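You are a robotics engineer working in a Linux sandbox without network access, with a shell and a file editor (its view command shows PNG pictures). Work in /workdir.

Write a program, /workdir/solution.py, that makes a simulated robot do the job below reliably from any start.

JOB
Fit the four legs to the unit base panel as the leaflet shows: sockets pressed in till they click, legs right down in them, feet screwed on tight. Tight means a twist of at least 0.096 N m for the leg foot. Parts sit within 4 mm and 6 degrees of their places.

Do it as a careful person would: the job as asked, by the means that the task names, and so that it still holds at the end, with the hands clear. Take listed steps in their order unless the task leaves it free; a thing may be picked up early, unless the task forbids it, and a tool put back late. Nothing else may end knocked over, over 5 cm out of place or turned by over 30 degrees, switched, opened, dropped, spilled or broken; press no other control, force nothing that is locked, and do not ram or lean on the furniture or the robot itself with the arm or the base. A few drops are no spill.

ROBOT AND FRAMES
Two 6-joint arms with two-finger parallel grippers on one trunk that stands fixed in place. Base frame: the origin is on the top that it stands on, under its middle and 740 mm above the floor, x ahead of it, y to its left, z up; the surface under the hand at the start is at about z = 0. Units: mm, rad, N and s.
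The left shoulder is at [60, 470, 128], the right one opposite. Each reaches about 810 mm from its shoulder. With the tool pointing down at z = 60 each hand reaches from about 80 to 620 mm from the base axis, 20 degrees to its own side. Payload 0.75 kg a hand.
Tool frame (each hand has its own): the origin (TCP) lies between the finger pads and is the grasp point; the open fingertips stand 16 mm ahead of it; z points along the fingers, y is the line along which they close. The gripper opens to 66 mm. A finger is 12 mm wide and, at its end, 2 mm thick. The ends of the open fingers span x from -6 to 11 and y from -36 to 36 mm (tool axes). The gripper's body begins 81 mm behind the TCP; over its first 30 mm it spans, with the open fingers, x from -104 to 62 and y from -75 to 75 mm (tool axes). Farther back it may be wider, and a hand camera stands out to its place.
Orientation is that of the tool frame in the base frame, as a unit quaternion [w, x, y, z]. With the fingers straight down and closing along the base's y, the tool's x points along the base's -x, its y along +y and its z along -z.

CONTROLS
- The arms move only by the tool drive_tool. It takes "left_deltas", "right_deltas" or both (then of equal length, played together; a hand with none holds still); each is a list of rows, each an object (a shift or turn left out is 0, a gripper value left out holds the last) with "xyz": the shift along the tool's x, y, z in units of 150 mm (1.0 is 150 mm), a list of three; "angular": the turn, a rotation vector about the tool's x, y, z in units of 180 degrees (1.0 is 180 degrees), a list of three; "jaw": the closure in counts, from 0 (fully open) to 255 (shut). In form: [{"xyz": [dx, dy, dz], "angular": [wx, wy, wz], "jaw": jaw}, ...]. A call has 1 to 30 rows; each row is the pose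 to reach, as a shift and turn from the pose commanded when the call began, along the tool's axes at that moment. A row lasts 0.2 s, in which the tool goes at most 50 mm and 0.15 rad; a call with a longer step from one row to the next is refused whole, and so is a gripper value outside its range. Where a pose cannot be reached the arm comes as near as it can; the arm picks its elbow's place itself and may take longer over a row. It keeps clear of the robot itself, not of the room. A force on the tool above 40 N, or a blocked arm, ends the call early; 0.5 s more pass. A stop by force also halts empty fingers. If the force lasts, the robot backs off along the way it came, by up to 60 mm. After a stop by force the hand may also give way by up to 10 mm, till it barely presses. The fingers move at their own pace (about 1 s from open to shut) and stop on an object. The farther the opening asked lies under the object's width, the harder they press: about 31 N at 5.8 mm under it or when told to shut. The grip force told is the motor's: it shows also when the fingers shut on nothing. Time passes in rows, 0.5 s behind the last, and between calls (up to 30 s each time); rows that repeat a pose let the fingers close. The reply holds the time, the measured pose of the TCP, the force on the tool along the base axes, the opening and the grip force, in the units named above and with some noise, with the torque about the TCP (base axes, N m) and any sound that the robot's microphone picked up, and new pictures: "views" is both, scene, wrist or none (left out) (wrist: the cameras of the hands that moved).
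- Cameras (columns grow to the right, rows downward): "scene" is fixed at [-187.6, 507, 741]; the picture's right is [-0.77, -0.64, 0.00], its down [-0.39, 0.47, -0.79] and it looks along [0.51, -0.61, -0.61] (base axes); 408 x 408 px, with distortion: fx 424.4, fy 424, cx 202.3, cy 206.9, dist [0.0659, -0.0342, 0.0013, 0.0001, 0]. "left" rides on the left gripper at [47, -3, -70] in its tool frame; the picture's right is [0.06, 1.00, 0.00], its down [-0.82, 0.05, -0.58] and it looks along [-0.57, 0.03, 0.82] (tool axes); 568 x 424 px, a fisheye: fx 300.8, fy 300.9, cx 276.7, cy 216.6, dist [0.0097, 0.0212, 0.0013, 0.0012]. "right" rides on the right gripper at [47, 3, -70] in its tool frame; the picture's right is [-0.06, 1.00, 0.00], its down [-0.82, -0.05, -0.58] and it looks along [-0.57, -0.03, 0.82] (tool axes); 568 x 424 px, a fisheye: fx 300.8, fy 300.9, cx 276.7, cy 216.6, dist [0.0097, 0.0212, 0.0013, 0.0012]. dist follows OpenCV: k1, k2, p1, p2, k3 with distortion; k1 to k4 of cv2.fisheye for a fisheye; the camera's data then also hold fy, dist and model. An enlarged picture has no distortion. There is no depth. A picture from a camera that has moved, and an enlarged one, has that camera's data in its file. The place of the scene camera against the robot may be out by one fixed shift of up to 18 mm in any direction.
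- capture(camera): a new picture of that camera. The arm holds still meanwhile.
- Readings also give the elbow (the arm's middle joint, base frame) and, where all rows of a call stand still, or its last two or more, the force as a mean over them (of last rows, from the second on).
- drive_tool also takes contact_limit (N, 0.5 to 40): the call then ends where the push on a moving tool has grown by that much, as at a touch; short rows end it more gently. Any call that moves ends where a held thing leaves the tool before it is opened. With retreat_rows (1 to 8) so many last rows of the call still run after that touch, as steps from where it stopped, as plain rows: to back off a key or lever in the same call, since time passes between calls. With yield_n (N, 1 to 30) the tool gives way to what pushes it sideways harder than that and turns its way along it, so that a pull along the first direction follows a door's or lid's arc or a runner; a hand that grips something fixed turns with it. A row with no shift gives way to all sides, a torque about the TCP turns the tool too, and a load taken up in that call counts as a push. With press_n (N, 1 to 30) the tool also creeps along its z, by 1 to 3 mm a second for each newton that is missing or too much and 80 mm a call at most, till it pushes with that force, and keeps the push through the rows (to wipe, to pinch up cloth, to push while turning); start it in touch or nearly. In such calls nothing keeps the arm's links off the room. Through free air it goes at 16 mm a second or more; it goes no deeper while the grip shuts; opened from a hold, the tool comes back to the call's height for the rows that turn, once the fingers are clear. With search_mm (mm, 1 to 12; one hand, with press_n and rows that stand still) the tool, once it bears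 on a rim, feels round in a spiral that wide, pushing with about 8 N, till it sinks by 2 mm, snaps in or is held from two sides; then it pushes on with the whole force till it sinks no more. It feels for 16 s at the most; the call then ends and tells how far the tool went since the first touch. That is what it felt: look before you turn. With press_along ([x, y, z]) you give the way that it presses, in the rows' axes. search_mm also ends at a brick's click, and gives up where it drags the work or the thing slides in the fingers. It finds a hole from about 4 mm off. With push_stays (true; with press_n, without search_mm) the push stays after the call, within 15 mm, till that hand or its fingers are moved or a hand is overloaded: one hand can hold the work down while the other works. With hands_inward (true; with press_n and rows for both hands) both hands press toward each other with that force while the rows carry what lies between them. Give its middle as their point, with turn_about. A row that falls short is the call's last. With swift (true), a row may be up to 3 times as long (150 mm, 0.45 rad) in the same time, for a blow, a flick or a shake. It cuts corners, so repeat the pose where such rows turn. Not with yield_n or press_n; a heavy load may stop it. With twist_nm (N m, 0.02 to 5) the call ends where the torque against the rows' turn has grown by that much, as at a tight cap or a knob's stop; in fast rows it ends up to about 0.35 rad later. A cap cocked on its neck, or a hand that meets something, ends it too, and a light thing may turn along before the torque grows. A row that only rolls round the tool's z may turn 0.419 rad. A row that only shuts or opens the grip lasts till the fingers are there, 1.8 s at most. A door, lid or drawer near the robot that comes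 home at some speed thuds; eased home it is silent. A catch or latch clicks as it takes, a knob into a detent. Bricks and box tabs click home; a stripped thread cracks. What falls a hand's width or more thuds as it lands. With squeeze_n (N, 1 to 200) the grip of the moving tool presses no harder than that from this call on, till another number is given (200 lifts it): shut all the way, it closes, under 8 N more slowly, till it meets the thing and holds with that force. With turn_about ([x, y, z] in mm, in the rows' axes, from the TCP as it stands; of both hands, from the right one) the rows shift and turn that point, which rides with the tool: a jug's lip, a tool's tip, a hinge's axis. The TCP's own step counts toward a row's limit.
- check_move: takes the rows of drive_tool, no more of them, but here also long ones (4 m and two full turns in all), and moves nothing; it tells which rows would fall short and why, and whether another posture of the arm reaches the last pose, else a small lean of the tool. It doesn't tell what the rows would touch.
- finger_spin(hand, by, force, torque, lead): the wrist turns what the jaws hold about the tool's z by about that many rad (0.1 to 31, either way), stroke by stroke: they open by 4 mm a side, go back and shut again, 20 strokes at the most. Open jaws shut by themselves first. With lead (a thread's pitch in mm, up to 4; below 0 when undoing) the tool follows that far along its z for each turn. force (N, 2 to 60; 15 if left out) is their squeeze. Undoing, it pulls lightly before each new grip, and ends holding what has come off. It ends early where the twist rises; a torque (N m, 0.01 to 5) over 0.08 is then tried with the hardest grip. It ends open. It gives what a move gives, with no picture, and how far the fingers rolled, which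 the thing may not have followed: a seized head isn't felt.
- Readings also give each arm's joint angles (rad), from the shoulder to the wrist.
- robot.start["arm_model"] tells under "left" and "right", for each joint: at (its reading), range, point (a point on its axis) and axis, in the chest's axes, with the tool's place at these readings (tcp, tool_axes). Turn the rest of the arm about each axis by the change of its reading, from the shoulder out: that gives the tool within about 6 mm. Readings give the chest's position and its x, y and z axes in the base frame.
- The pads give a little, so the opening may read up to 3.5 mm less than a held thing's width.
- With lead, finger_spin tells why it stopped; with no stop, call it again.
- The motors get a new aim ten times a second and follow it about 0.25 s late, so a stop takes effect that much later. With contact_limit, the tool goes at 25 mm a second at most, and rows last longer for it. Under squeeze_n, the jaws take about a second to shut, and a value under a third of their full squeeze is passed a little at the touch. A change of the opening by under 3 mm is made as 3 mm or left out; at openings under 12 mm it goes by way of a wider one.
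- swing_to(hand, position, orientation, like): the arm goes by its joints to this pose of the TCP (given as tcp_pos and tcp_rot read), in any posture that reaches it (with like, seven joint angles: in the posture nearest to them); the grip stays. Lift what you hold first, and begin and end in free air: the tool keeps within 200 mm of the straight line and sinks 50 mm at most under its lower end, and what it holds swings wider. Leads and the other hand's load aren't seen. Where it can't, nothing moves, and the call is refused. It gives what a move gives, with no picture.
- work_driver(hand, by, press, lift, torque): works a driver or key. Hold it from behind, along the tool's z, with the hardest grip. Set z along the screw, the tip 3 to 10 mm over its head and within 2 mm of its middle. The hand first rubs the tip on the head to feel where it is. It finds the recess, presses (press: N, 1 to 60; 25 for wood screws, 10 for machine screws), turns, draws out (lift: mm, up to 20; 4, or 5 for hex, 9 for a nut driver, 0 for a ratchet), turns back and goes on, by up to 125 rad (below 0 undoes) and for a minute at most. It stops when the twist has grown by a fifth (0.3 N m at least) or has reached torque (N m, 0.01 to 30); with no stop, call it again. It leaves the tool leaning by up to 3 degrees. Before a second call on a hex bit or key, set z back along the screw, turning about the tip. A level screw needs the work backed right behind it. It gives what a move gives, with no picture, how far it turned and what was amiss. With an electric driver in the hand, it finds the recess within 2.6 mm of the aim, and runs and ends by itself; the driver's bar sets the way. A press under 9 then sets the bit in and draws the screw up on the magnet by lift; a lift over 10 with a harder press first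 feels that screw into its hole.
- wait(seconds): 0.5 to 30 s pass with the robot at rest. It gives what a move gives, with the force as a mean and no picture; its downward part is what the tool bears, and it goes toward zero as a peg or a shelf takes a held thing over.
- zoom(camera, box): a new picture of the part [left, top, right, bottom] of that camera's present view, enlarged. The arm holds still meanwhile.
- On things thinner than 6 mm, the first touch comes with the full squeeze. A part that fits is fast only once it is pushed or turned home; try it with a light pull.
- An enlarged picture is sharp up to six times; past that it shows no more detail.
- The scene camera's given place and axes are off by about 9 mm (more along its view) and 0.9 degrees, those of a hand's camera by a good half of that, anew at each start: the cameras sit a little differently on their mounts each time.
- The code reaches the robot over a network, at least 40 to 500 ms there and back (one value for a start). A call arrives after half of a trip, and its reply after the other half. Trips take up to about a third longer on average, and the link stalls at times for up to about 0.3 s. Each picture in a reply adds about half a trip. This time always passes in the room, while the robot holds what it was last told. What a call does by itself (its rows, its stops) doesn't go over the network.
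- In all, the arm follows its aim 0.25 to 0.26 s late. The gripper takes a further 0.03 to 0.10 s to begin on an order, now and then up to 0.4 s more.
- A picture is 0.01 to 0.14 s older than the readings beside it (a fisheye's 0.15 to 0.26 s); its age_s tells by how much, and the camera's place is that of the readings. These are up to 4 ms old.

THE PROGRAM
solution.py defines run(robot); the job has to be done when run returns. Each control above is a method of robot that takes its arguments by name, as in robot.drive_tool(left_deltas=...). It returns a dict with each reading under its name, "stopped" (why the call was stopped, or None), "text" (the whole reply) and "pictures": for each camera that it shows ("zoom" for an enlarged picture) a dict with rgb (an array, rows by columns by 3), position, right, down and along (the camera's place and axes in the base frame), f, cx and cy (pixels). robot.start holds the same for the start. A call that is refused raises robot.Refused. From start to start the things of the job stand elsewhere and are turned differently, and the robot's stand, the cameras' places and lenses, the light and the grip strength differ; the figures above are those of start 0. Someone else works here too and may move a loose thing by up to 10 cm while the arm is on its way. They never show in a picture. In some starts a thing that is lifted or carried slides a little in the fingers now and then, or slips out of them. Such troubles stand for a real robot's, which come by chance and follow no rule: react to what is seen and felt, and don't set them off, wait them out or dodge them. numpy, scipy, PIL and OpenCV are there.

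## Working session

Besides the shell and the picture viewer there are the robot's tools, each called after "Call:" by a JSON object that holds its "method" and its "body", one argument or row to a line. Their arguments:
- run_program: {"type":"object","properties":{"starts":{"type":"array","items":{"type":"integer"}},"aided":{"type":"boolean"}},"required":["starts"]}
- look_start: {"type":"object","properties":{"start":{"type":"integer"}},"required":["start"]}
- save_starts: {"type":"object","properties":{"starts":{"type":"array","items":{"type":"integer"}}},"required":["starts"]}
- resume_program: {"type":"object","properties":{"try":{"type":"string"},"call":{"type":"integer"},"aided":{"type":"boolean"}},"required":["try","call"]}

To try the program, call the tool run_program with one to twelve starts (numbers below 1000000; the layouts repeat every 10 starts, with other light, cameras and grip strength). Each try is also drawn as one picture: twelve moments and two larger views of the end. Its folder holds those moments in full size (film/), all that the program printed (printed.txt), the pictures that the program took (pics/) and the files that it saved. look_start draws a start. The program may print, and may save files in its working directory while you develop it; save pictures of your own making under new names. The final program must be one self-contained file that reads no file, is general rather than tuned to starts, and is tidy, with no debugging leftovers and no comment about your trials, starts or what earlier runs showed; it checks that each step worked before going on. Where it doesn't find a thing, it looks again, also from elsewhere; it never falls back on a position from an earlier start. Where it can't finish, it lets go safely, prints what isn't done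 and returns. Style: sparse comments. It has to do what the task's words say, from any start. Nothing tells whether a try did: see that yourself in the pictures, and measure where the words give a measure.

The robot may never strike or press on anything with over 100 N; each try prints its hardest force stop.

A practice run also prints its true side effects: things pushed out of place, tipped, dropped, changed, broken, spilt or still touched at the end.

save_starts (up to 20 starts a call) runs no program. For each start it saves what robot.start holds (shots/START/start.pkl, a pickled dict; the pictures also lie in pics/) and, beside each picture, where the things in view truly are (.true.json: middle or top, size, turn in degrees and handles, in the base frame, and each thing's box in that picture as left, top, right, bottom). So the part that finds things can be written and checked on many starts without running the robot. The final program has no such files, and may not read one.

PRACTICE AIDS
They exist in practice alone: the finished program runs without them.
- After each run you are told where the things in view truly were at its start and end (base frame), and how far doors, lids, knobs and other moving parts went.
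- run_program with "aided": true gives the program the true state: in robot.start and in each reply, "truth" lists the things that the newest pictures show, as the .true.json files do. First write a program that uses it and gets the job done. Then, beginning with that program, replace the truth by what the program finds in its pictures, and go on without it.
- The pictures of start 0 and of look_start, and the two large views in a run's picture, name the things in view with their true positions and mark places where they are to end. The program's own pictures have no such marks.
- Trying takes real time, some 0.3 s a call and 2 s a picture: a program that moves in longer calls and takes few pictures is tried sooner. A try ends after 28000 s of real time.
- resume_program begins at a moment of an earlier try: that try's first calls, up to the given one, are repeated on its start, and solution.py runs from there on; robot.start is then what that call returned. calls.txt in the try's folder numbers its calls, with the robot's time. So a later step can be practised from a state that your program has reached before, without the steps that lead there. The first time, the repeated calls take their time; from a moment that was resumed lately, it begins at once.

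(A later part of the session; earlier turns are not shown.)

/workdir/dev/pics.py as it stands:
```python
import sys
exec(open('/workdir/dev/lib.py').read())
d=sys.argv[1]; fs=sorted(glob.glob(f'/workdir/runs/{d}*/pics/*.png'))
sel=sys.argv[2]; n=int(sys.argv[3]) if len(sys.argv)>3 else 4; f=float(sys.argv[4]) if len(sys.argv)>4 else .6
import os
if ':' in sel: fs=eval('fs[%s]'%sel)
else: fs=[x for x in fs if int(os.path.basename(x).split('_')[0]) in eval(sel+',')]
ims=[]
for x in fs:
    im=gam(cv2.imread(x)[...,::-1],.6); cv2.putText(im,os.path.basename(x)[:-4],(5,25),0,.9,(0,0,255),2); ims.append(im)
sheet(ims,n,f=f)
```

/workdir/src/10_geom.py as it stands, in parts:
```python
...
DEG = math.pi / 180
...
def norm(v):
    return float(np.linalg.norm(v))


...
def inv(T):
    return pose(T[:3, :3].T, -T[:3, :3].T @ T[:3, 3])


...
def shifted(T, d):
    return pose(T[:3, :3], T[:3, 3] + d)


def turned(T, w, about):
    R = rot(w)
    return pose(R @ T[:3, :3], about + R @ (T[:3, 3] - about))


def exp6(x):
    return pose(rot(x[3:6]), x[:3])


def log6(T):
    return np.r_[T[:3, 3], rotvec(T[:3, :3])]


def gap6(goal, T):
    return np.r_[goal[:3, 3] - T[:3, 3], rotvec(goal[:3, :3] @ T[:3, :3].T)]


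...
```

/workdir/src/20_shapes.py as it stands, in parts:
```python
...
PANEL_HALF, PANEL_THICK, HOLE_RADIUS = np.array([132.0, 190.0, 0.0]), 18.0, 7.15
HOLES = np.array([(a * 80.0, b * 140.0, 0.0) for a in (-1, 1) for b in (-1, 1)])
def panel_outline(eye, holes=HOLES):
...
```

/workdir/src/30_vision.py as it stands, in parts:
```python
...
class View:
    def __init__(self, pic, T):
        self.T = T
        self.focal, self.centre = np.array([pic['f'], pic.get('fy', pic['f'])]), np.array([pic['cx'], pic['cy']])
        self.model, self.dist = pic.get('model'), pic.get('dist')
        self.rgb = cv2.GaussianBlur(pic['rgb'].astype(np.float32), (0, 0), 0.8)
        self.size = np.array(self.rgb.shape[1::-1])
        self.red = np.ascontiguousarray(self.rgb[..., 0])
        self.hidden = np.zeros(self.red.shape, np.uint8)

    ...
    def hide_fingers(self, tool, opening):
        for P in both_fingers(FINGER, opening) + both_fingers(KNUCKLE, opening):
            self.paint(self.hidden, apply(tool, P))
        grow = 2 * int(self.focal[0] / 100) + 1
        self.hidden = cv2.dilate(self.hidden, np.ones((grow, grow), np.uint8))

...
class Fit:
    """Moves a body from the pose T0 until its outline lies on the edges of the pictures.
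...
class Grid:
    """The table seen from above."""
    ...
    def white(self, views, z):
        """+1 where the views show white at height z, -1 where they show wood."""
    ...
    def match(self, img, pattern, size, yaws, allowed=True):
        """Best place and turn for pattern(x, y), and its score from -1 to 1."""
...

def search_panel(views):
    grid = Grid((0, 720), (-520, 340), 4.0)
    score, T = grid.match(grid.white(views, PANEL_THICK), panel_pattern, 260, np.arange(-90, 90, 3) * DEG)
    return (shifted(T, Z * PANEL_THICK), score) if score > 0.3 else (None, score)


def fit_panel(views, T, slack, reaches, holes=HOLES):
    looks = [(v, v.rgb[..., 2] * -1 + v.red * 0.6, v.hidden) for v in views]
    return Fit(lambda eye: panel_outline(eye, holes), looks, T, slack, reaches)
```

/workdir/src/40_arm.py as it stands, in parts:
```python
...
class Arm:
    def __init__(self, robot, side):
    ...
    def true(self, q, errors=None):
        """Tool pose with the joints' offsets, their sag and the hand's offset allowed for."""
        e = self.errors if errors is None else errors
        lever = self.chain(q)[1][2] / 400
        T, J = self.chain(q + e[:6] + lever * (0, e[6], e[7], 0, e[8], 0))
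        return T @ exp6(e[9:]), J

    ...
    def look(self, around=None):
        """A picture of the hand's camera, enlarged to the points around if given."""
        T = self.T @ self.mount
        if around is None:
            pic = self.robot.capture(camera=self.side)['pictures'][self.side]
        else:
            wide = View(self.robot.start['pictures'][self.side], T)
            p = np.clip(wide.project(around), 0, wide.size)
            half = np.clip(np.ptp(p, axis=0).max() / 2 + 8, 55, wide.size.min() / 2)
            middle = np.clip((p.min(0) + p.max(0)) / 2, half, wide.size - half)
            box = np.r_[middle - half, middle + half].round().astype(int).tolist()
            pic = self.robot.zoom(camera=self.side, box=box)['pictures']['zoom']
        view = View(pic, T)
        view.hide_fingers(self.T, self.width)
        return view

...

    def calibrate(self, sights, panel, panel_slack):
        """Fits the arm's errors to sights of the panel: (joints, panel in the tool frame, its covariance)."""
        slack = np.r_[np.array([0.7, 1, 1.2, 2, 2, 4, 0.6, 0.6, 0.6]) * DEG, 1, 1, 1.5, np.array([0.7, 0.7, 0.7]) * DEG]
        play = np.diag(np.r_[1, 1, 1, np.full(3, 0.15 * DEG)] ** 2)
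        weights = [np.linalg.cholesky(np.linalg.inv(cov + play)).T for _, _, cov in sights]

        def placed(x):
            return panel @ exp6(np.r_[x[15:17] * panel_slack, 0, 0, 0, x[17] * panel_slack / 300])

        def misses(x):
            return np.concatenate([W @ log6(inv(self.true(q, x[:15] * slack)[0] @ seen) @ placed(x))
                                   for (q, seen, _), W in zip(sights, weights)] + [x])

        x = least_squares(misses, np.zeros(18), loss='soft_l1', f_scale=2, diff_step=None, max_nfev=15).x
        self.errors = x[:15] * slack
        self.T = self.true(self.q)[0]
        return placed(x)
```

Call:
{"method": "run_program", "body": {
  "starts": [10,11,14,15,18,19],
  "aided": true
}}

```text
start 10: the program ran to its end; ended at 90 s after 82 calls; force stops 0; side effects: none; picture: runs/012_start10/film.png
truly, at the start (base frame, mm): unit leg middle [376.0, -496.0, 48.0], turned 143.0 degrees; unit leg middle [270.0, -415.0, 48.0], turned -88.0 degrees; unit leg middle [475.0, -380.0, 48.0], turned -103.0 degrees; unit leg middle [568.0, -394.0, 48.0], turned -180.0 degrees; leg socket middle [439.0, 293.0, 22.0], turned 123.0 degrees; leg foot middle [417.0, -670.0, 21.0], turned -141.0 degrees; leg socket middle [501.0, 120.0, 22.0], turned 113.0 degrees; leg foot middle [149.0, -296.0, 21.0], turned -32.0 degrees; leg socket middle [274.0, 215.0, 22.0], turned -89.0 degrees; leg foot middle [493.0, -486.0, 21.0], turned -34.0 degrees; leg socket middle [338.0, 138.0, 28.0], turned -90.0 degrees; leg foot middle [689.0, -534.0, 21.0], turned 80.0 degrees; unit base panel middle [400.0, -150.0, 9.0], turned -90.0 degrees; leaflet middle [698.0, -135.0, 133.0], turned -89.0 degrees
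truly, at the end (base frame, mm): unit leg middle [376.0, -496.0, 48.0], turned 143.0 degrees; unit leg middle [270.0, -415.0, 48.0], turned -88.0 degrees; unit leg middle [475.0, -380.0, 48.0], turned -103.0 degrees; unit leg middle [568.0, -394.0, 48.0], turned -180.0 degrees; leg socket middle [439.0, 293.0, 22.0], turned 123.0 degrees; leg foot middle [417.0, -670.0, 21.0], turned -141.0 degrees; leg socket middle [501.0, 120.0, 22.0], turned 113.0 degrees; leg foot middle [149.0, -296.0, 21.0], turned -32.0 degrees; leg socket middle [274.0, 215.0, 22.0], turned -89.0 degrees; leg foot middle [493.0, -486.0, 21.0], turned -34.0 degrees; leg socket middle [338.0, 138.0, 28.0], turned -90.0 degrees; leg foot middle [689.0, -534.0, 21.0], turned 80.0 degrees; unit base panel middle [400.0, -150.0, 9.0], turned -90.0 degrees
right [-0. -0.  0.  0. -0.  0.] 0.19598596466037876 [1. 1. 1. 1. 1. 1.]
fingers True
panel 0.7973640561103821 [ 412.   -160.     18.      0.      0.     -0.05]
left [-0. -0.  0. -0. -0.  0.] 0.19589260778314532 [-1.  1.  1. -1.  1. -1.]
fingers True

start 11: the program ran to its end; ended at 97 s after 82 calls; force stops 0; side effects: none; picture: runs/012_start11/film.png
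truly, at the start (base frame, mm): unit leg middle [252.0, -438.0, 48.0], turned 76.0 degrees; unit leg middle [337.0, -387.0, 48.0], turned -113.0 degrees; unit leg middle [412.0, -398.0, 48.0], turned 125.0 degrees; unit leg middle [453.0, -471.0, 48.0], turned -70.0 degrees; leg socket middle [483.0, 222.0, 22.0], turned -99.0 degrees; leg foot middle [135.0, -345.0, 21.0], turned 62.0 degrees; leg socket middle [483.0, 141.0, 22.0], turned 5.0 degrees; leg foot middle [218.0, -217.0, 21.0], turned 174.0 degrees; leg socket middle [275.0, 213.0, 22.0], turned -97.0 degrees; leg foot middle [551.0, -507.0, 21.0], turned 157.0 degrees; leg socket middle [338.0, 138.0, 28.0], turned -90.0 degrees; leg foot middle [338.0, -520.0, 21.0], turned -51.0 degrees; unit base panel middle [400.0, -150.0, 9.0], turned -90.0 degrees; leaflet middle [670.0, -97.0, 133.0], turned -84.0 degrees
truly, at the end (base frame, mm): unit leg middle [252.0, -438.0, 48.0], turned 76.0 degrees; unit leg middle [337.0, -387.0, 48.0], turned -113.0 degrees; unit leg middle [412.0, -398.0, 48.0], turned 125.0 degrees; unit leg middle [453.0, -471.0, 48.0], turned -70.0 degrees; leg socket middle [483.0, 222.0, 22.0], turned -99.0 degrees; leg foot middle [135.0, -345.0, 21.0], turned 62.0 degrees; leg socket middle [483.0, 141.0, 22.0], turned 5.0 degrees; leg foot middle [218.0, -217.0, 21.0], turned 174.0 degrees; leg socket middle [275.0, 213.0, 22.0], turned -97.0 degrees; leg foot middle [551.0, -507.0, 21.0], turned 157.0 degrees; leg socket middle [338.0, 138.0, 28.0], turned -90.0 degrees; leg foot middle [338.0, -520.0, 21.0], turned -51.0 degrees; unit base panel middle [400.0, -150.0, 9.0], turned -90.0 degrees
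right [-0.  0.  0.  0. -0.  0.] 0.19561461221826337 [1. 1. 1. 1. 1. 1.]
fingers True
panel 0.758041501045227 [ 396.   -140.     18.      0.      0.      0.05]
left [ 0.  0.  0.  0. -0.  0.] 0.19569445735838964 [-1.  1.  1. -1.  1. -1.]
fingers True

start 14: the program ran to its end; ended at 103 s after 82 calls; force stops 0; side effects: none; picture: runs/012_start14/film.png
truly, at the start (base frame, mm): unit leg middle [196.0, -270.0, 48.0], turned 128.0 degrees; unit leg middle [323.0, -399.0, 48.0], turned 66.0 degrees; unit leg middle [392.0, -393.0, 48.0], turned -89.0 degrees; unit leg middle [436.0, -444.0, 48.0], turned -97.0 degrees; leg socket middle [476.0, 278.0, 22.0], turned 62.0 degrees; leg foot middle [215.0, -477.0, 21.0], turned -84.0 degrees; leg socket middle [422.0, 138.0, 28.0], turned -90.0 degrees; leg foot middle [435.0, -640.0, 21.0], turned -5.0 degrees; leg socket middle [338.0, 222.0, 28.0], turned -90.0 degrees; leg foot middle [400.0, -537.0, 21.0], turned 0.0 degrees; leg socket middle [316.0, 73.0, 22.0], turned 0.0 degrees; leg foot middle [519.0, -511.0, 21.0], turned -135.0 degrees; unit base panel middle [400.0, -150.0, 9.0], turned -90.0 degrees; leaflet middle [649.0, -212.0, 133.0], turned -90.0 degrees
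truly, at the end (base frame, mm): unit leg middle [196.0, -270.0, 48.0], turned 128.0 degrees; unit leg middle [323.0, -399.0, 48.0], turned 66.0 degrees; unit leg middle [392.0, -393.0, 48.0], turned -89.0 degrees; unit leg middle [436.0, -444.0, 48.0], turned -97.0 degrees; leg socket middle [476.0, 278.0, 22.0], turned 62.0 degrees; leg foot middle [215.0, -477.0, 21.0], turned -84.0 degrees; leg socket middle [422.0, 138.0, 28.0], turned -90.0 degrees; leg foot middle [435.0, -640.0, 21.0], turned -5.0 degrees; leg socket middle [338.0, 222.0, 28.0], turned -90.0 degrees; leg foot middle [400.0, -537.0, 21.0], turned 0.0 degrees; leg socket middle [316.0, 73.0, 22.0], turned 0.0 degrees; leg foot middle [519.0, -511.0, 21.0], turned -135.0 degrees; unit base panel middle [400.0, -150.0, 9.0], turned -90.0 degrees
right [-0. -0.  0. -0. -0.  0.] 0.19599510968944545 [1. 1. 1. 1. 1. 1.]
fingers True
panel 0.6019328832626343 [ 404.   -144.     18.      0.      0.     -0.05]
left [ 0. -0.  0.  0. -0.  0.] 0.1959524156875574 [-1.  1.  1. -1.  1. -1.]
fingers True

start 15: the program ran to its end; ended at 122 s after 82 calls; force stops 0; side effects: none; picture: runs/012_start15/film.png
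truly, at the start (base frame, mm): unit leg middle [125.0, -312.0, 48.0], turned 107.0 degrees; unit leg middle [292.0, -416.0, 48.0], turned 36.0 degrees; unit leg middle [436.0, -423.0, 48.0], turned -101.0 degrees; unit leg middle [668.0, -377.0, 48.0], turned 80.0 degrees; leg socket middle [580.0, 241.0, 22.0], turned -153.0 degrees; leg foot middle [238.0, -519.0, 21.0], turned 58.0 degrees; leg socket middle [490.0, 144.0, 22.0], turned 72.0 degrees; leg foot middle [379.0, -631.0, 21.0], turned -54.0 degrees; leg socket middle [458.0, 333.0, 22.0], turned -174.0 degrees; leg foot middle [515.0, -536.0, 21.0], turned 61.0 degrees; leg socket middle [338.0, 138.0, 28.0], turned -90.0 degrees; leg foot middle [750.0, -400.0, 21.0], turned 142.0 degrees; unit base panel middle [400.0, -150.0, 9.0], turned -90.0 degrees
truly, at the end (base frame, mm): unit leg middle [125.0, -312.0, 48.0], turned 107.0 degrees; unit leg middle [292.0, -416.0, 48.0], turned 36.0 degrees; unit leg middle [436.0, -423.0, 48.0], turned -101.0 degrees; unit leg middle [668.0, -377.0, 48.0], turned 80.0 degrees; leg socket middle [580.0, 241.0, 22.0], turned -153.0 degrees; leg foot middle [238.0, -519.0, 21.0], turned 58.0 degrees; leg socket middle [490.0, 144.0, 22.0], turned 72.0 degrees; leg foot middle [379.0, -631.0, 21.0], turned -54.0 degrees; leg socket middle [458.0, 333.0, 22.0], turned -174.0 degrees; leg foot middle [515.0, -536.0, 21.0], turned 61.0 degrees; leg socket middle [338.0, 138.0, 28.0], turned -90.0 degrees; leg foot middle [750.0, -400.0, 21.0], turned 142.0 degrees; unit base panel middle [400.0, -150.0, 9.0], turned -90.0 degrees
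right [-0. -0.  0. -0. -0.  0.] 0.19596974042240944 [1. 1. 1. 1. 1. 1.]
fingers True
panel 0.6919755339622498 [ 392.   -164.     18.      0.      0.     -0.05]
left [ 0.  0.  0.  0. -0.  0.] 0.19566610219218394 [-1.  1.  1. -1.  1. -1.]
fingers True

start 18: the program ran to its end; ended at 94 s after 82 calls; force stops 0; side effects: none; picture: runs/012_start18/film.png
truly, at the start (base frame, mm): unit leg middle [215.0, -415.0, 48.0], turned -108.0 degrees; unit leg middle [367.0, -423.0, 48.0], turned -151.0 degrees; unit leg middle [435.0, -379.0, 48.0], turned -87.0 degrees; unit leg middle [520.0, -400.0, 48.0], turned -100.0 degrees; leg socket middle [425.0, 283.0, 23.0], turned 25.0 degrees; leg foot middle [233.0, -506.0, 21.0], turned -119.0 degrees; leg socket middle [486.0, 182.0, 22.0], turned -68.0 degrees; leg foot middle [576.0, -613.0, 21.0], turned -146.0 degrees; leg socket middle [271.0, 225.0, 22.0], turned -172.0 degrees; leg foot middle [480.0, -520.0, 21.0], turned -7.0 degrees; leg socket middle [338.0, 138.0, 28.0], turned -90.0 degrees; leg foot middle [221.0, -599.0, 21.0], turned 70.0 degrees; unit base panel middle [400.0, -150.0, 9.0], turned -90.0 degrees
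truly, at the end (base frame, mm): unit leg middle [215.0, -415.0, 48.0], turned -108.0 degrees; unit leg middle [367.0, -423.0, 48.0], turned -151.0 degrees; unit leg middle [435.0, -379.0, 48.0], turned -87.0 degrees; unit leg middle [520.0, -400.0, 48.0], turned -100.0 degrees; leg socket middle [425.0, 283.0, 23.0], turned 25.0 degrees; leg foot middle [233.0, -506.0, 21.0], turned -119.0 degrees; leg socket middle [486.0, 182.0, 22.0], turned -68.0 degrees; leg foot middle [576.0, -613.0, 21.0], turned -146.0 degrees; leg socket middle [271.0, 225.0, 22.0], turned -172.0 degrees; leg foot middle [480.0, -520.0, 21.0], turned -7.0 degrees; leg socket middle [338.0, 138.0, 28.0], turned -90.0 degrees; leg foot middle [221.0, -599.0, 21.0], turned 70.0 degrees; unit base panel middle [400.0, -150.0, 9.0], turned -90.0 degrees
right [ 0. -0.  0. -0. -0.  0.] 0.19605508087920542 [1. 1. 1. 1. 1. 1.]
fingers True
panel 0.6671536564826965 [ 396. -176.   18.    0.    0.    0.]
left [ 0. -0.  0.  0. -0.  0.] 0.19567186168486428 [-1.  1.  1. -1.  1. -1.]
fingers True

start 19: the program ran to its end; ended at 88 s after 82 calls; force stops 0; side effects: none; picture: runs/012_start19/film.png
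truly, at the start (base frame, mm): unit leg middle [285.0, -426.0, 48.0], turned -65.0 degrees; unit leg middle [350.0, -430.0, 48.0], turned -62.0 degrees; unit leg middle [433.0, -450.0, 48.0], turned 100.0 degrees; unit leg middle [420.0, -389.0, 48.0], turned -63.0 degrees; leg socket middle [424.0, 291.0, 22.0], turned -125.0 degrees; leg foot middle [211.0, -461.0, 21.0], turned 87.0 degrees; leg socket middle [491.0, 138.0, 22.0], turned -7.0 degrees; leg foot middle [156.0, -269.0, 21.0], turned 154.0 degrees; leg socket middle [227.0, 113.0, 22.0], turned 84.0 degrees; leg foot middle [531.0, -490.0, 21.0], turned -36.0 degrees; leg socket middle [338.0, 138.0, 28.0], turned -90.0 degrees; leg foot middle [705.0, -453.0, 21.0], turned 65.0 degrees; unit base panel middle [400.0, -150.0, 9.0], turned -90.0 degrees
truly, at the end (base frame, mm): unit leg middle [285.0, -426.0, 48.0], turned -65.0 degrees; unit leg middle [350.0, -430.0, 48.0], turned -62.0 degrees; unit leg middle [433.0, -450.0, 48.0], turned 100.0 degrees; unit leg middle [420.0, -389.0, 48.0], turned -63.0 degrees; leg socket middle [424.0, 291.0, 22.0], turned -125.0 degrees; leg foot middle [211.0, -461.0, 21.0], turned 87.0 degrees; leg socket middle [491.0, 138.0, 22.0], turned -7.0 degrees; leg foot middle [156.0, -269.0, 21.0], turned 154.0 degrees; leg socket middle [227.0, 113.0, 22.0], turned 84.0 degrees; leg foot middle [531.0, -490.0, 21.0], turned -36.0 degrees; leg socket middle [338.0, 138.0, 28.0], turned -90.0 degrees; leg foot middle [705.0, -453.0, 21.0], turned 65.0 degrees; unit base panel middle [400.0, -150.0, 9.0], turned -90.0 degrees
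right [-0. -0.  0.  0. -0.  0.] 0.19582576480807123 [1. 1. 1. 1. 1. 1.]
fingers True
panel 0.7757167220115662 [ 404. -164.   18.    0.    0.    0.]
left [ 0.  0.  0. -0. -0.  0.] 0.19550864474585494 [-1.  1.  1. -1.  1. -1.]
fingers True
```

```bash
cd /workdir; python3 dev/pics.py 012_start14 3: 7 .48
```

```text
(no output)
```

View /workdir/v/z.png

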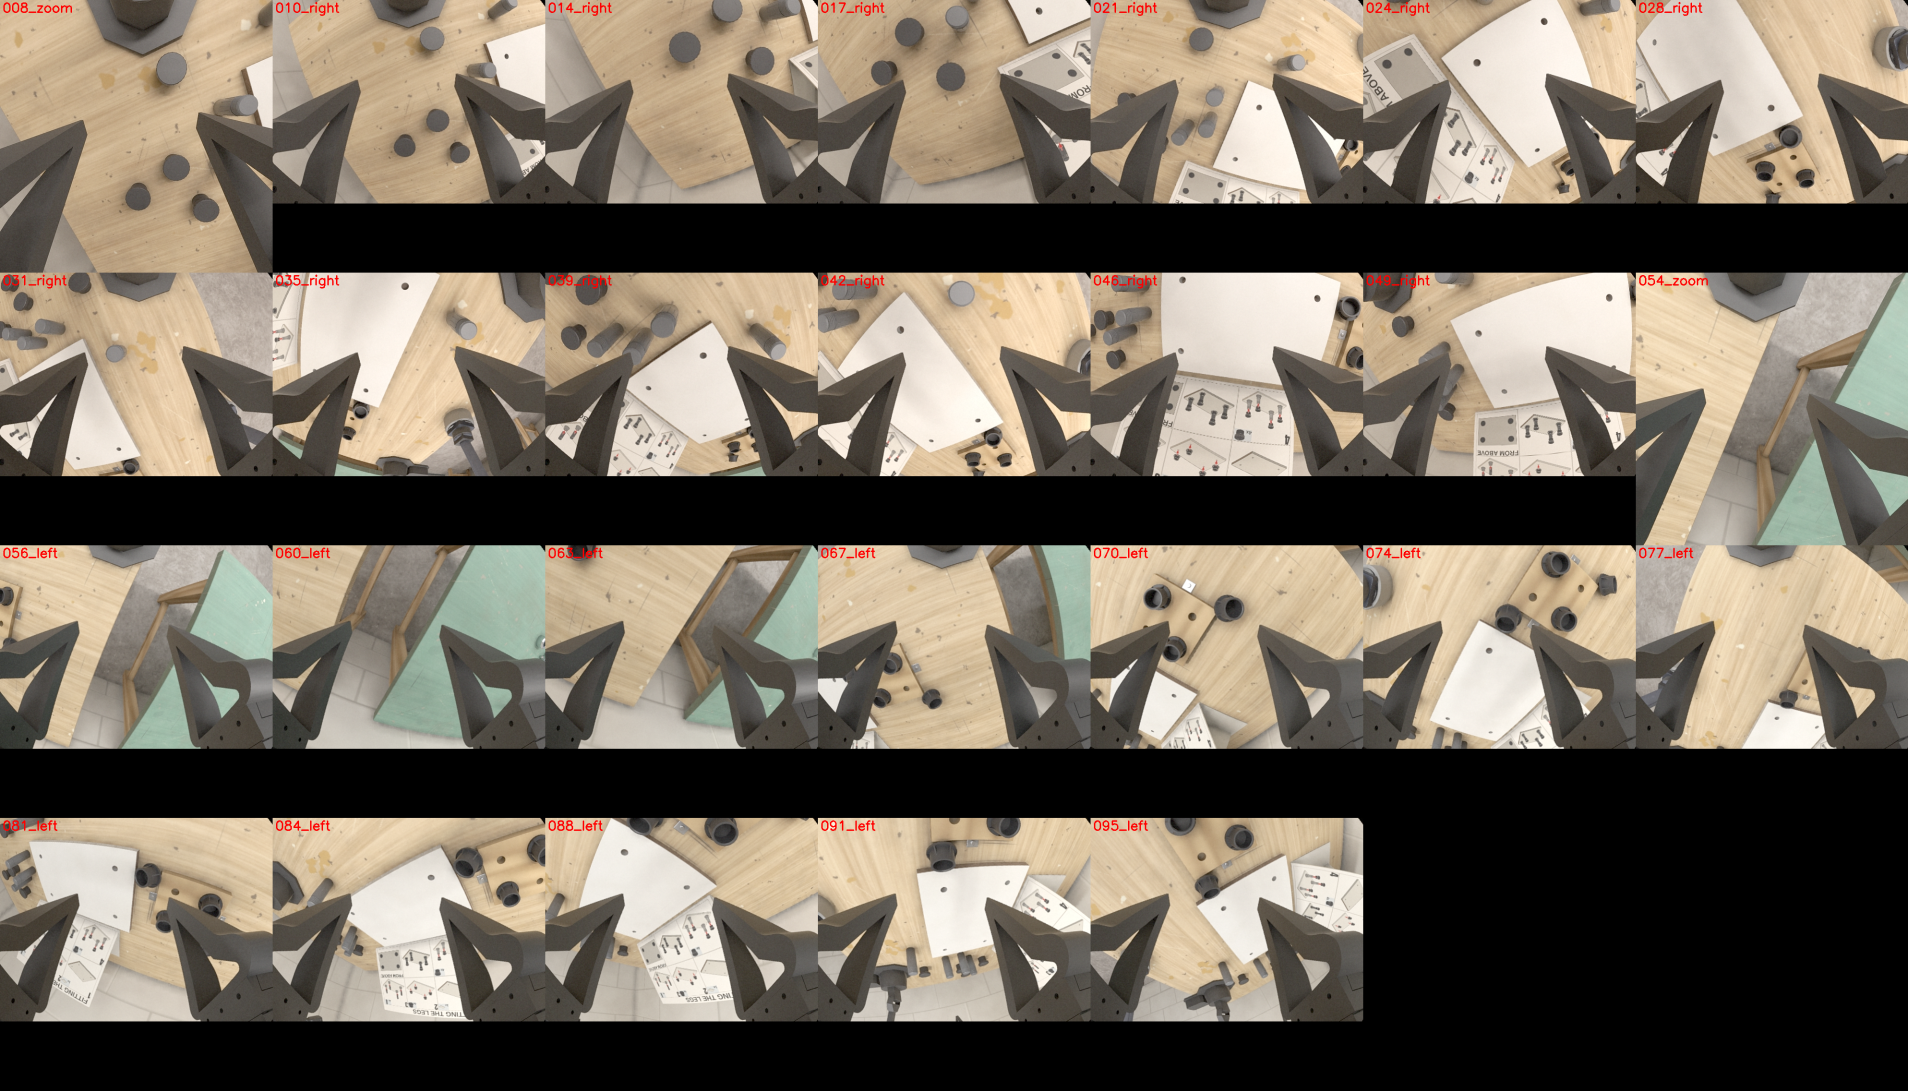

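```bash
cd /workdir; cat > dev/sv.py <<'E'
exec(open('/workdir/dev/lib.py').read())
import os
def truth_of(log):
    T={}
    for n,kw,r in log:
        for t in r.get('truth') or []: T[(t['name'],tuple(np.round(np.array(t['centre'])/4)))]=t
    return list(T.values())
def load(d,verbose=False):
    start,log,out=pickle.load(open(d+'/log.pkl','rb'))
    class Rb: pass
    rb=Rb(); rb.start=start; panel=None; res={}
    for side in ('right','left'):
        a=Arm(rb,side); a.mount,qs=out[side]
        pics=[r['pictures'][side] for n,kw,r in log if n=='capture' and kw['camera']==side]
        def mk():
            vs=[]
            for q,p in zip(qs,pics):
                T=a.true(q)[0]; v=View(p,T@a.mount); v.hide_fingers(T,66); vs.append(v)
            return vs
        vs=mk()
        if panel is None: panel,_=search_panel(vs[:7])
        for rnd in range(3):
            sights=[]; info=[]
            for q,v in zip(qs,vs):
                P=panel
                if rnd==0:
                    grid=Grid((panel[0,3]-220,panel[0,3]+220),(panel[1,3]-280,panel[1,3]+280),4.)
                    yaw=log6(panel)[5]
                    sc,P=grid.match(grid.white([v],18),panel_pattern,260,yaw+np.arange(-12,13,3)*DEG,np.linalg.norm(grid.points-panel[:3,3],axis=-1)<70)
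                    if sc<.2: info.append('-'); continue
                    P=shifted(P,Z*18)
                F=fit_panel([v],P,[30,30,15,.06,.06,.06] if rnd==0 else [6,6,6,.02,.02,.02],(16,10,6,3,2,1) if rnd==0 else (6,4,2,1))
                ok=F.support>.8 and F.count>120
                info.append('%d/%.2f%s'%(F.count,F.support,'' if ok else 'x')+('[%.1f]'%norm(gap6(F.T,panel)[:3]) if rnd==2 and ok else ''))
                if ok: sights.append((q,inv(a.true(q)[0])@F.T,F.cov))
            if verbose and rnd!=1: print(side,rnd,' '.join(info))
            if rnd<2: panel=a.calibrate(sights,panel,50 if side=='right' else 5); vs=mk()
        res[side]=vs
        if verbose: print('   ',log6(panel)*[1,1,1,57,57,57],np.degrees(a.errors[:9]))
    return res['right']+res['left'],panel,truth_of(log)
if __name__=='__main__':
    for d in sorted(glob.glob('/workdir/runs/01[12]_*')):
        t=time.time(); print(d); vs,panel,tr=load(d,True)
        pickle.dump(([(v.T,v.hidden) for v in vs],panel,tr),open(d+'/cal.pkl','wb')); print(time.time()-t)
E
python3 dev/sv.py 2>&1 | grep -v '^right 0\|^left 0' | cut -c1-230 | awk 'NR<=24 || /^    /'
```

```text
/workdir/runs/011_start2
right 2 121/0.95[2.5] 14/1.00x 75/1.00x 212/1.00[0.2] 296/1.00[0.7] 242/0.97[0.7] 297/1.00[0.8] 258/1.00[0.4] 289/0.94[0.8] 288/1.00[0.3] 309/0.97[0.7] 286/0.92[0.6]
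    [ 413.75 -154.66   18.      0.      0.     -0.74] [ 0.    0.53 -0.51 -1.67 -1.79  1.37  0.16  0.13  0.05]
left 2 0/0.00x 0/0.00x 0/0.00x 0/0.00x 181/1.00[2.5] 363/0.98[0.8] 183/0.92[0.8] 325/0.99[1.2] 288/0.99[1.5] 313/0.99[0.5] 347/0.99[0.3] 316/0.99[0.4]
    [ 407.64 -142.41   18.      0.      0.      0.39] [ 0.22  0.32  0.06 -2.43 -0.64 -1.    0.18 -0.12  0.13]
5.1230597496032715
/workdir/runs/011_start3
right 2 157/0.99[0.2] 52/0.87x 98/1.00x 203/1.00[0.3] 301/1.00[0.5] 234/1.00[0.6] 267/1.00[0.5] 261/1.00[0.2] 272/0.97[0.5] 335/1.00[0.6] 242/1.00[0.1] 349/1.00[0.4]
    [ 398.8  -147.29   18.      0.      0.      0.38] [-0.   -0.21  0.23  1.17 -0.62 -0.06 -0.04 -0.02 -0.04]
left 2 0/0.00x 0/0.00x 0/0.00x 0/0.00x 180/0.99[1.8] 364/0.99[0.8] 187/1.00[0.8] 353/0.99[0.9] 257/1.00[0.6] 323/0.99[0.4] 365/0.99[0.6] 322/1.00[0.5]
    [ 397.9  -148.46   18.      0.      0.      0.08] [-0.22  0.08  0.4   0.4   0.43 -0.4   0.23 -0.02  0.07]
4.3990020751953125
/workdir/runs/011_start6
right 2 130/0.98[2.7] 0/0.00x 28/0.72x 194/0.99[1.0] 313/1.00[0.8] 327/0.99[0.8] 229/0.99[1.0] 248/1.00[0.2] 378/0.99[0.5] 335/0.99[0.7] 252/1.00[0.4] 330/1.00[0.6]
    [ 406.98 -103.66   18.      0.      0.     -0.33] [ 0.   -0.06  0.36 -1.21 -1.72 -0.5   0.06  0.1   0.14]
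left 2 0/0.00x 0/0.00x 0/0.00x 92/1.00x 218/1.00[1.0] 308/0.99[1.1] 158/0.95[1.3] 340/1.00[0.4] 312/0.99[0.7] 319/1.00[0.6] 355/0.96[1.1] 326/1.00[0.3]
    [ 405.89 -106.16   18.      0.      0.     -0.45] [-0.26 -0.    0.05  3.12 -3.19  1.04  0.21  0.1   0.06]
4.7672388553619385
/workdir/runs/011_start7
right 2 200/1.00[0.5] 29/0.91x 50/1.00x 232/1.00[0.5] 281/1.00[0.6] 277/1.00[0.4] 208/0.70x 339/1.00[0.4] 367/0.98[1.7] 287/1.00[0.5] 289/1.00[0.8] 306/1.00[0.3]
    [ 340.67 -149.61   18.      0.      0.      0.08] [ 0.   -0.19  0.31  0.55  2.18  0.97 -0.13  0.07  0.1 ]
left 2 0/0.00x 0/0.00x 0/0.00x 0/0.00x 160/1.00[3.8] 320/1.00[0.4] 185/0.91[3.5] 310/0.92[0.6] 314/0.99[1.0] 308/1.00[0.8] 356/1.00[0.4] 305/1.00[0.7]
    [ 350.79 -142.56   18.      0.      0.     -0.05] [ 2.41  0.27 -0.05 -8.03 -0.3   0.34 -0.07 -0.15  0.17]
4.710827112197876
    [ 395.52 -148.95   18.      0.      0.      0.12] [-0.   -0.09  0.38  0.72  0.52 -3.05  0.05  0.11  0.09]
    [ 398.34 -151.22   18.      0.      0.     -0.38] [ 0.03  0.29 -0.    0.9  -0.53  4.64  0.16 -0.03  0.05]
    [ 399.96 -153.22   18.      0.      0.     -0.42] [ 0.    0.02  0.12 -1.08  0.72  1.07  0.03  0.17 -0.03]
    [ 400.75 -151.73   18.      0.      0.     -0.13] [ 0.22  0.2  -0.03  0.14 -0.75 -0.21  0.22  0.13  0.15]
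    [ 398.15 -155.41   18.      0.      0.     -0.57] [-0.    0.13  0.21 -1.87  1.19 -1.64  0.03  0.07 -0.  ]
    [ 402.35 -148.71   18.      0.      0.     -0.31] [ 0.95  0.16  0.25 -2.42 -1.71 -0.27  0.12  0.06  0.15]
    [ 411.15 -155.36   18.      0.      0.     -0.75] [ 0.    0.11 -0.05 -1.97 -1.82 -0.81  0.05  0.03  0.12]
    [ 411.51 -143.19   18.      0.      0.      0.22] [ 0.98  0.42 -0.04 -4.22 -2.28  1.06  0.09 -0.14  0.29]
    [ 417.1  -151.43   18.      0.      0.     -0.52] [ 0.    0.43 -0.4  -0.72 -3.29 -0.6   0.13  0.06  0.05]
    [ 401.98 -150.27   18.      0.      0.      0.37] [-0.93  0.02 -0.11  2.2   0.71  1.62  0.12  0.16  0.19]
    [ 398.62 -144.93   18.      0.      0.      0.6 ] [-0.   -0.1   0.01  1.98 -0.69 -1.56  0.03 -0.05 -0.03]
    [ 399.59 -159.84   18.      0.      0.     -0.84] [-0.99  0.17 -0.2   6.14 -2.02  4.11  0.2   0.25  0.19]
```

```bash
cd /workdir; python3 - <<'E'
s=open('src/40_arm.py').read()
a=s.index("    def calibrate(")
s=s[:a]+'''    def calibrate(self, views, panel):
        """Fits the arm's errors, all but the swivel's, to views of the panel; gives the panel's pose in this arm's terms."""
        slack = np.r_[np.array([0, 0.7, 0.7, 2, 2, 3, 0.4, 0.4, 0.4]) * DEG, 1, 1, 1.5, np.array([1, 1, 1]) * DEG]
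        play = np.diag(np.r_[1, 1, 1, np.full(3, 0.15 * DEG)] ** 2)
        x = np.zeros(18)

        def placed(x):
            return panel @ exp6(np.r_[x[15:17] * 100, 0, 0, 0, x[17] * 0.3])

        def misses(x):
            return np.concatenate([W @ log6(inv(self.true(q, x[:15] * slack)[0] @ seen) @ placed(x))
                                   for q, seen, W in sights] + [x])

        for rough in (True, False):
            sights = []
            for view in views:
                fit = refind_panel([view], placed(x), 70) if rough else fit_panel([view], placed(x), 6)
                if fit and fit.support > 0.8 and fit.count > 120:
                    sights.append((view.q, inv(self.true(view.q)[0]) @ fit.T, np.linalg.cholesky(np.linalg.inv(fit.cov + play)).T))
            if len(sights) < 4:
                return None
            x = least_squares(misses, x, loss='soft_l1', f_scale=2, max_nfev=15).x
            self.correct(x[:15] * slack, views)
        return placed(x)

    def correct(self, errors, views):
        self.errors = errors
        self.T = self.true(self.q)[0]
        for view in views:
            view.T = self.true(view.q)[0] @ self.mount


def align(arms, panels, views):
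    """Sets the swivels' errors so that both arms see the panel in one place, and gives that."""
    def seen(x):
        return [turned(T, Z * turn, arm.shoulder) for arm, T, turn in zip(arms, panels, x)]

    x = least_squares(lambda x: np.r_[gap6(*seen(x)) * (1, 1, 1, 0, 0, 300), x * 20], [0, 0]).x
    for arm, turn, own in zip(arms, x, views):
        arm.correct(arm.errors + np.eye(15)[0] * turn * arm.signs[0], own)
    return seen(x)[0]
'''
s=s.replace('''        view = View(pic, T)
        view.hide_fingers''','''        view = View(pic, T, self.q)
        view.hide_fingers''')
open('src/40_arm.py','w').write(s)
s=open('src/30_vision.py').read()
s=s.replace('''    def __init__(self, pic, T):
        self.T = T
''','''    def __init__(self, pic, T, q=None):
        self.T, self.q = T, q
''')
a=s.index("def search_panel(")
s=s[:a]+'''def search_panel(views):
    grid = Grid((0, 720), (-520, 340), 4.0)
    score, T = grid.match(grid.white(views, PANEL_THICK), panel_pattern, 260, np.arange(-90, 90, 3) * DEG)
    return shifted(T, Z * PANEL_THICK) if score > 0.3 else None


def fit_panel(views, T, off, holes=HOLES):
    looks = [(v, v.red * 0.6 - v.rgb[..., 2], v.hidden) for v in views]
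    reaches = [r for r in (16, 10, 6, 4, 2, 1) if r <= off]
    return Fit(lambda eye: panel_outline(eye, holes), looks, T, off * np.array([1, 1, 0.7, 0.003, 0.003, 0.003]), reaches)


def refind_panel(views, T, off, holes=HOLES):
    (x, y), yaw = T[:2, 3], log6(T)[5]
    grid = Grid((x - off - 220, x + off + 220), (y - off - 220, y + off + 220), 4.0)
    score, found = grid.match(grid.white(views, PANEL_THICK), panel_pattern, 260, yaw + np.arange(-12, 13, 3) * DEG,
                              np.linalg.norm(grid.points - T[:3, 3], axis=-1) < off)
    return fit_panel(views, shifted(found, Z * PANEL_THICK), 20, holes) if score > 0.2 else None
'''
open('src/30_vision.py','w').write(s)
s=open('dev/sv.py').read()
a=s.index("def load(")
s=s[:a]+'''def load(d,cached=True):
    start,log,out=pickle.load(open(d+'/log.pkl','rb'))
    class Rb: pass
    rb=Rb(); rb.start=start; panel=None; arms=[];views=[];panels=[]
    for side in ('right','left'):
        a=Arm(rb,side); a.mount,qs=out[side]
        pics=[r['pictures'][side] for n,kw,r in log if n=='capture' and kw['camera']==side]
        vs=[]
        for q,p in zip(qs,pics):
            T=a.true(q)[0]; v=View(p,T@a.mount,q); v.hide_fingers(T,66); vs.append(v)
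        if not cached:
            if panel is None: panel=search_panel(vs[:7])
            panels.append(a.calibrate(vs,panel))
        arms.append(a); views.append(vs)
    if cached:
        errs,panel=pickle.load(open(d+'/cal.pkl','rb'))
        for a,e,vs in zip(arms,errs,views): a.correct(e,vs)
    else:
        panel=align(arms,panels,views); pickle.dump(([a.errors for a in arms],panel),open(d+'/cal.pkl','wb'))
    return arms,views[0]+views[1],panel,truth_of(log)
if __name__=='__main__':
    for d in sorted(glob.glob('/workdir/runs/01[12]_*')):
        arms,vs,panel,tr=load(d,False)
        print(d[-7:],(log6(panel)*[1,1,1,57,57,57])[[0,1,5]],[(np.degrees(a.errors[:6]).round(1).tolist()) for a in arms])
'''
open('dev/sv.py','w').write(s)
E
python3 dev/sv.py
```

```text
_start2 [ 405.51 -145.81    0.71] [[1.5, 0.4, -0.4, -1.7, -1.8, 1.3], [0.4, 0.2, 0.1, -2.4, -0.7, -0.9]]
_start3 [ 399.48 -147.94    0.27] [[-0.1, -0.2, 0.2, 1.2, -0.6, -0.1], [-0.4, 0.1, 0.3, 0.4, 0.5, -0.4]]
_start6 [ 407.74 -104.32   -0.45] [[-0.1, -0.0, 0.3, -1.2, -1.7, -0.5], [-0.5, -0.0, 0.0, 3.1, -3.2, 1.0]]
_start7 [ 341.91 -150.61   -0.13] [[-0.2, -0.1, 0.2, 0.6, 2.2, 0.9], [3.3, 0.2, 0.0, -8.0, -0.3, 0.3]]
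start10 [ 398.07 -151.6    -0.33] [[-0.4, -0.1, 0.3, 0.7, 0.6, -2.8], [0.0, 0.2, 0.1, 0.9, -0.5, 4.4]]
start11 [ 399.24 -152.43   -0.29] [[0.1, 0.0, 0.1, -1.1, 0.7, 1.0], [0.4, 0.1, -0.0, 0.1, -0.8, -0.2]]
start14 [ 396.86 -154.03   -0.34] [[0.2, 0.1, 0.2, -1.9, 1.2, -1.5], [1.5, 0.2, 0.2, -2.4, -1.7, -0.2]]
start15 [ 405.39 -149.11    0.27] [[1.0, 0.1, -0.0, -2.0, -1.8, -0.7], [1.5, 0.3, 0.1, -4.2, -2.3, 1.0]]
start18 [ 410.1  -143.88    0.71] [[1.2, 0.4, -0.3, -0.7, -3.3, -0.6], [-1.7, -0.0, -0.1, 2.2, 0.7, 1.5]]Traceback (most recent call last):
  File "/workdir/dev/sv.py", line 30, in <module>
    arms,vs,panel,tr=load(d,False)
                     ~~~~^^^^^^^^^
  File "/workdir/dev/sv.py", line 26, in load
    panel=align(arms,panels,views); pickle.dump(([a.errors for a in arms],panel),open(d+'/cal.pkl','wb'))
  File "/workdir/src/40_arm.py", line 280, in align
    x = least_squares(lambda x: np.r_[gap6(*seen(x)) * (1, 1, 1, 0, 0, 300), x * 20], [0, 0]).x
        ~~~~~~~~~~~~~^^^^^^^^^^^^^^^^^^^^^^^^^^^^^^^^^^^^^^^^^^^^^^^^^^^^^^^^^^^^^^^^^^^^^^^^
    return func(*args, **kwargs)
    vector_fun = VectorFunction(
        fun_wrapped,
    ...<6 lines>...
        workers=workers
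    )
    self._update_fun()
    ~~~~~~~~~~~~~~~~^^
    self.f = self.fun_wrapped(xp_copy(self.x))
             ~~~~~~~~~~~~~~~~^^^^^^^^^^^^^^^^^
    return np.atleast_1d(self.fun(x))
                         ~~~~~~~~^^^
    return self.f(x, *self.args, **self.kwargs)
           ~~~~~~^^^^^^^^^^^^^^^^^^^^^^^^^^^^^^
  File "/workdir/src/40_arm.py", line 280, in <lambda>
    x = least_squares(lambda x: np.r_[gap6(*seen(x)) * (1, 1, 1, 0, 0, 300), x * 20], [0, 0]).x
                                            ~~~~^^^
  File "/workdir/src/40_arm.py", line 278, in seen
    return [turned(T, Z * turn, arm.shoulder) for arm, T, turn in zip(arms, panels, x)]
            ~~~~~~^^^^^^^^^^^^^^^^^^^^^^^^^^^
  File "/workdir/src/10_geom.py", line 61, in turned
    return pose(R @ T[:3, :3], about + R @ (T[:3, 3] - about))
                    ~^^^^^^^^
TypeError: 'NoneType' object is not subscriptable
```

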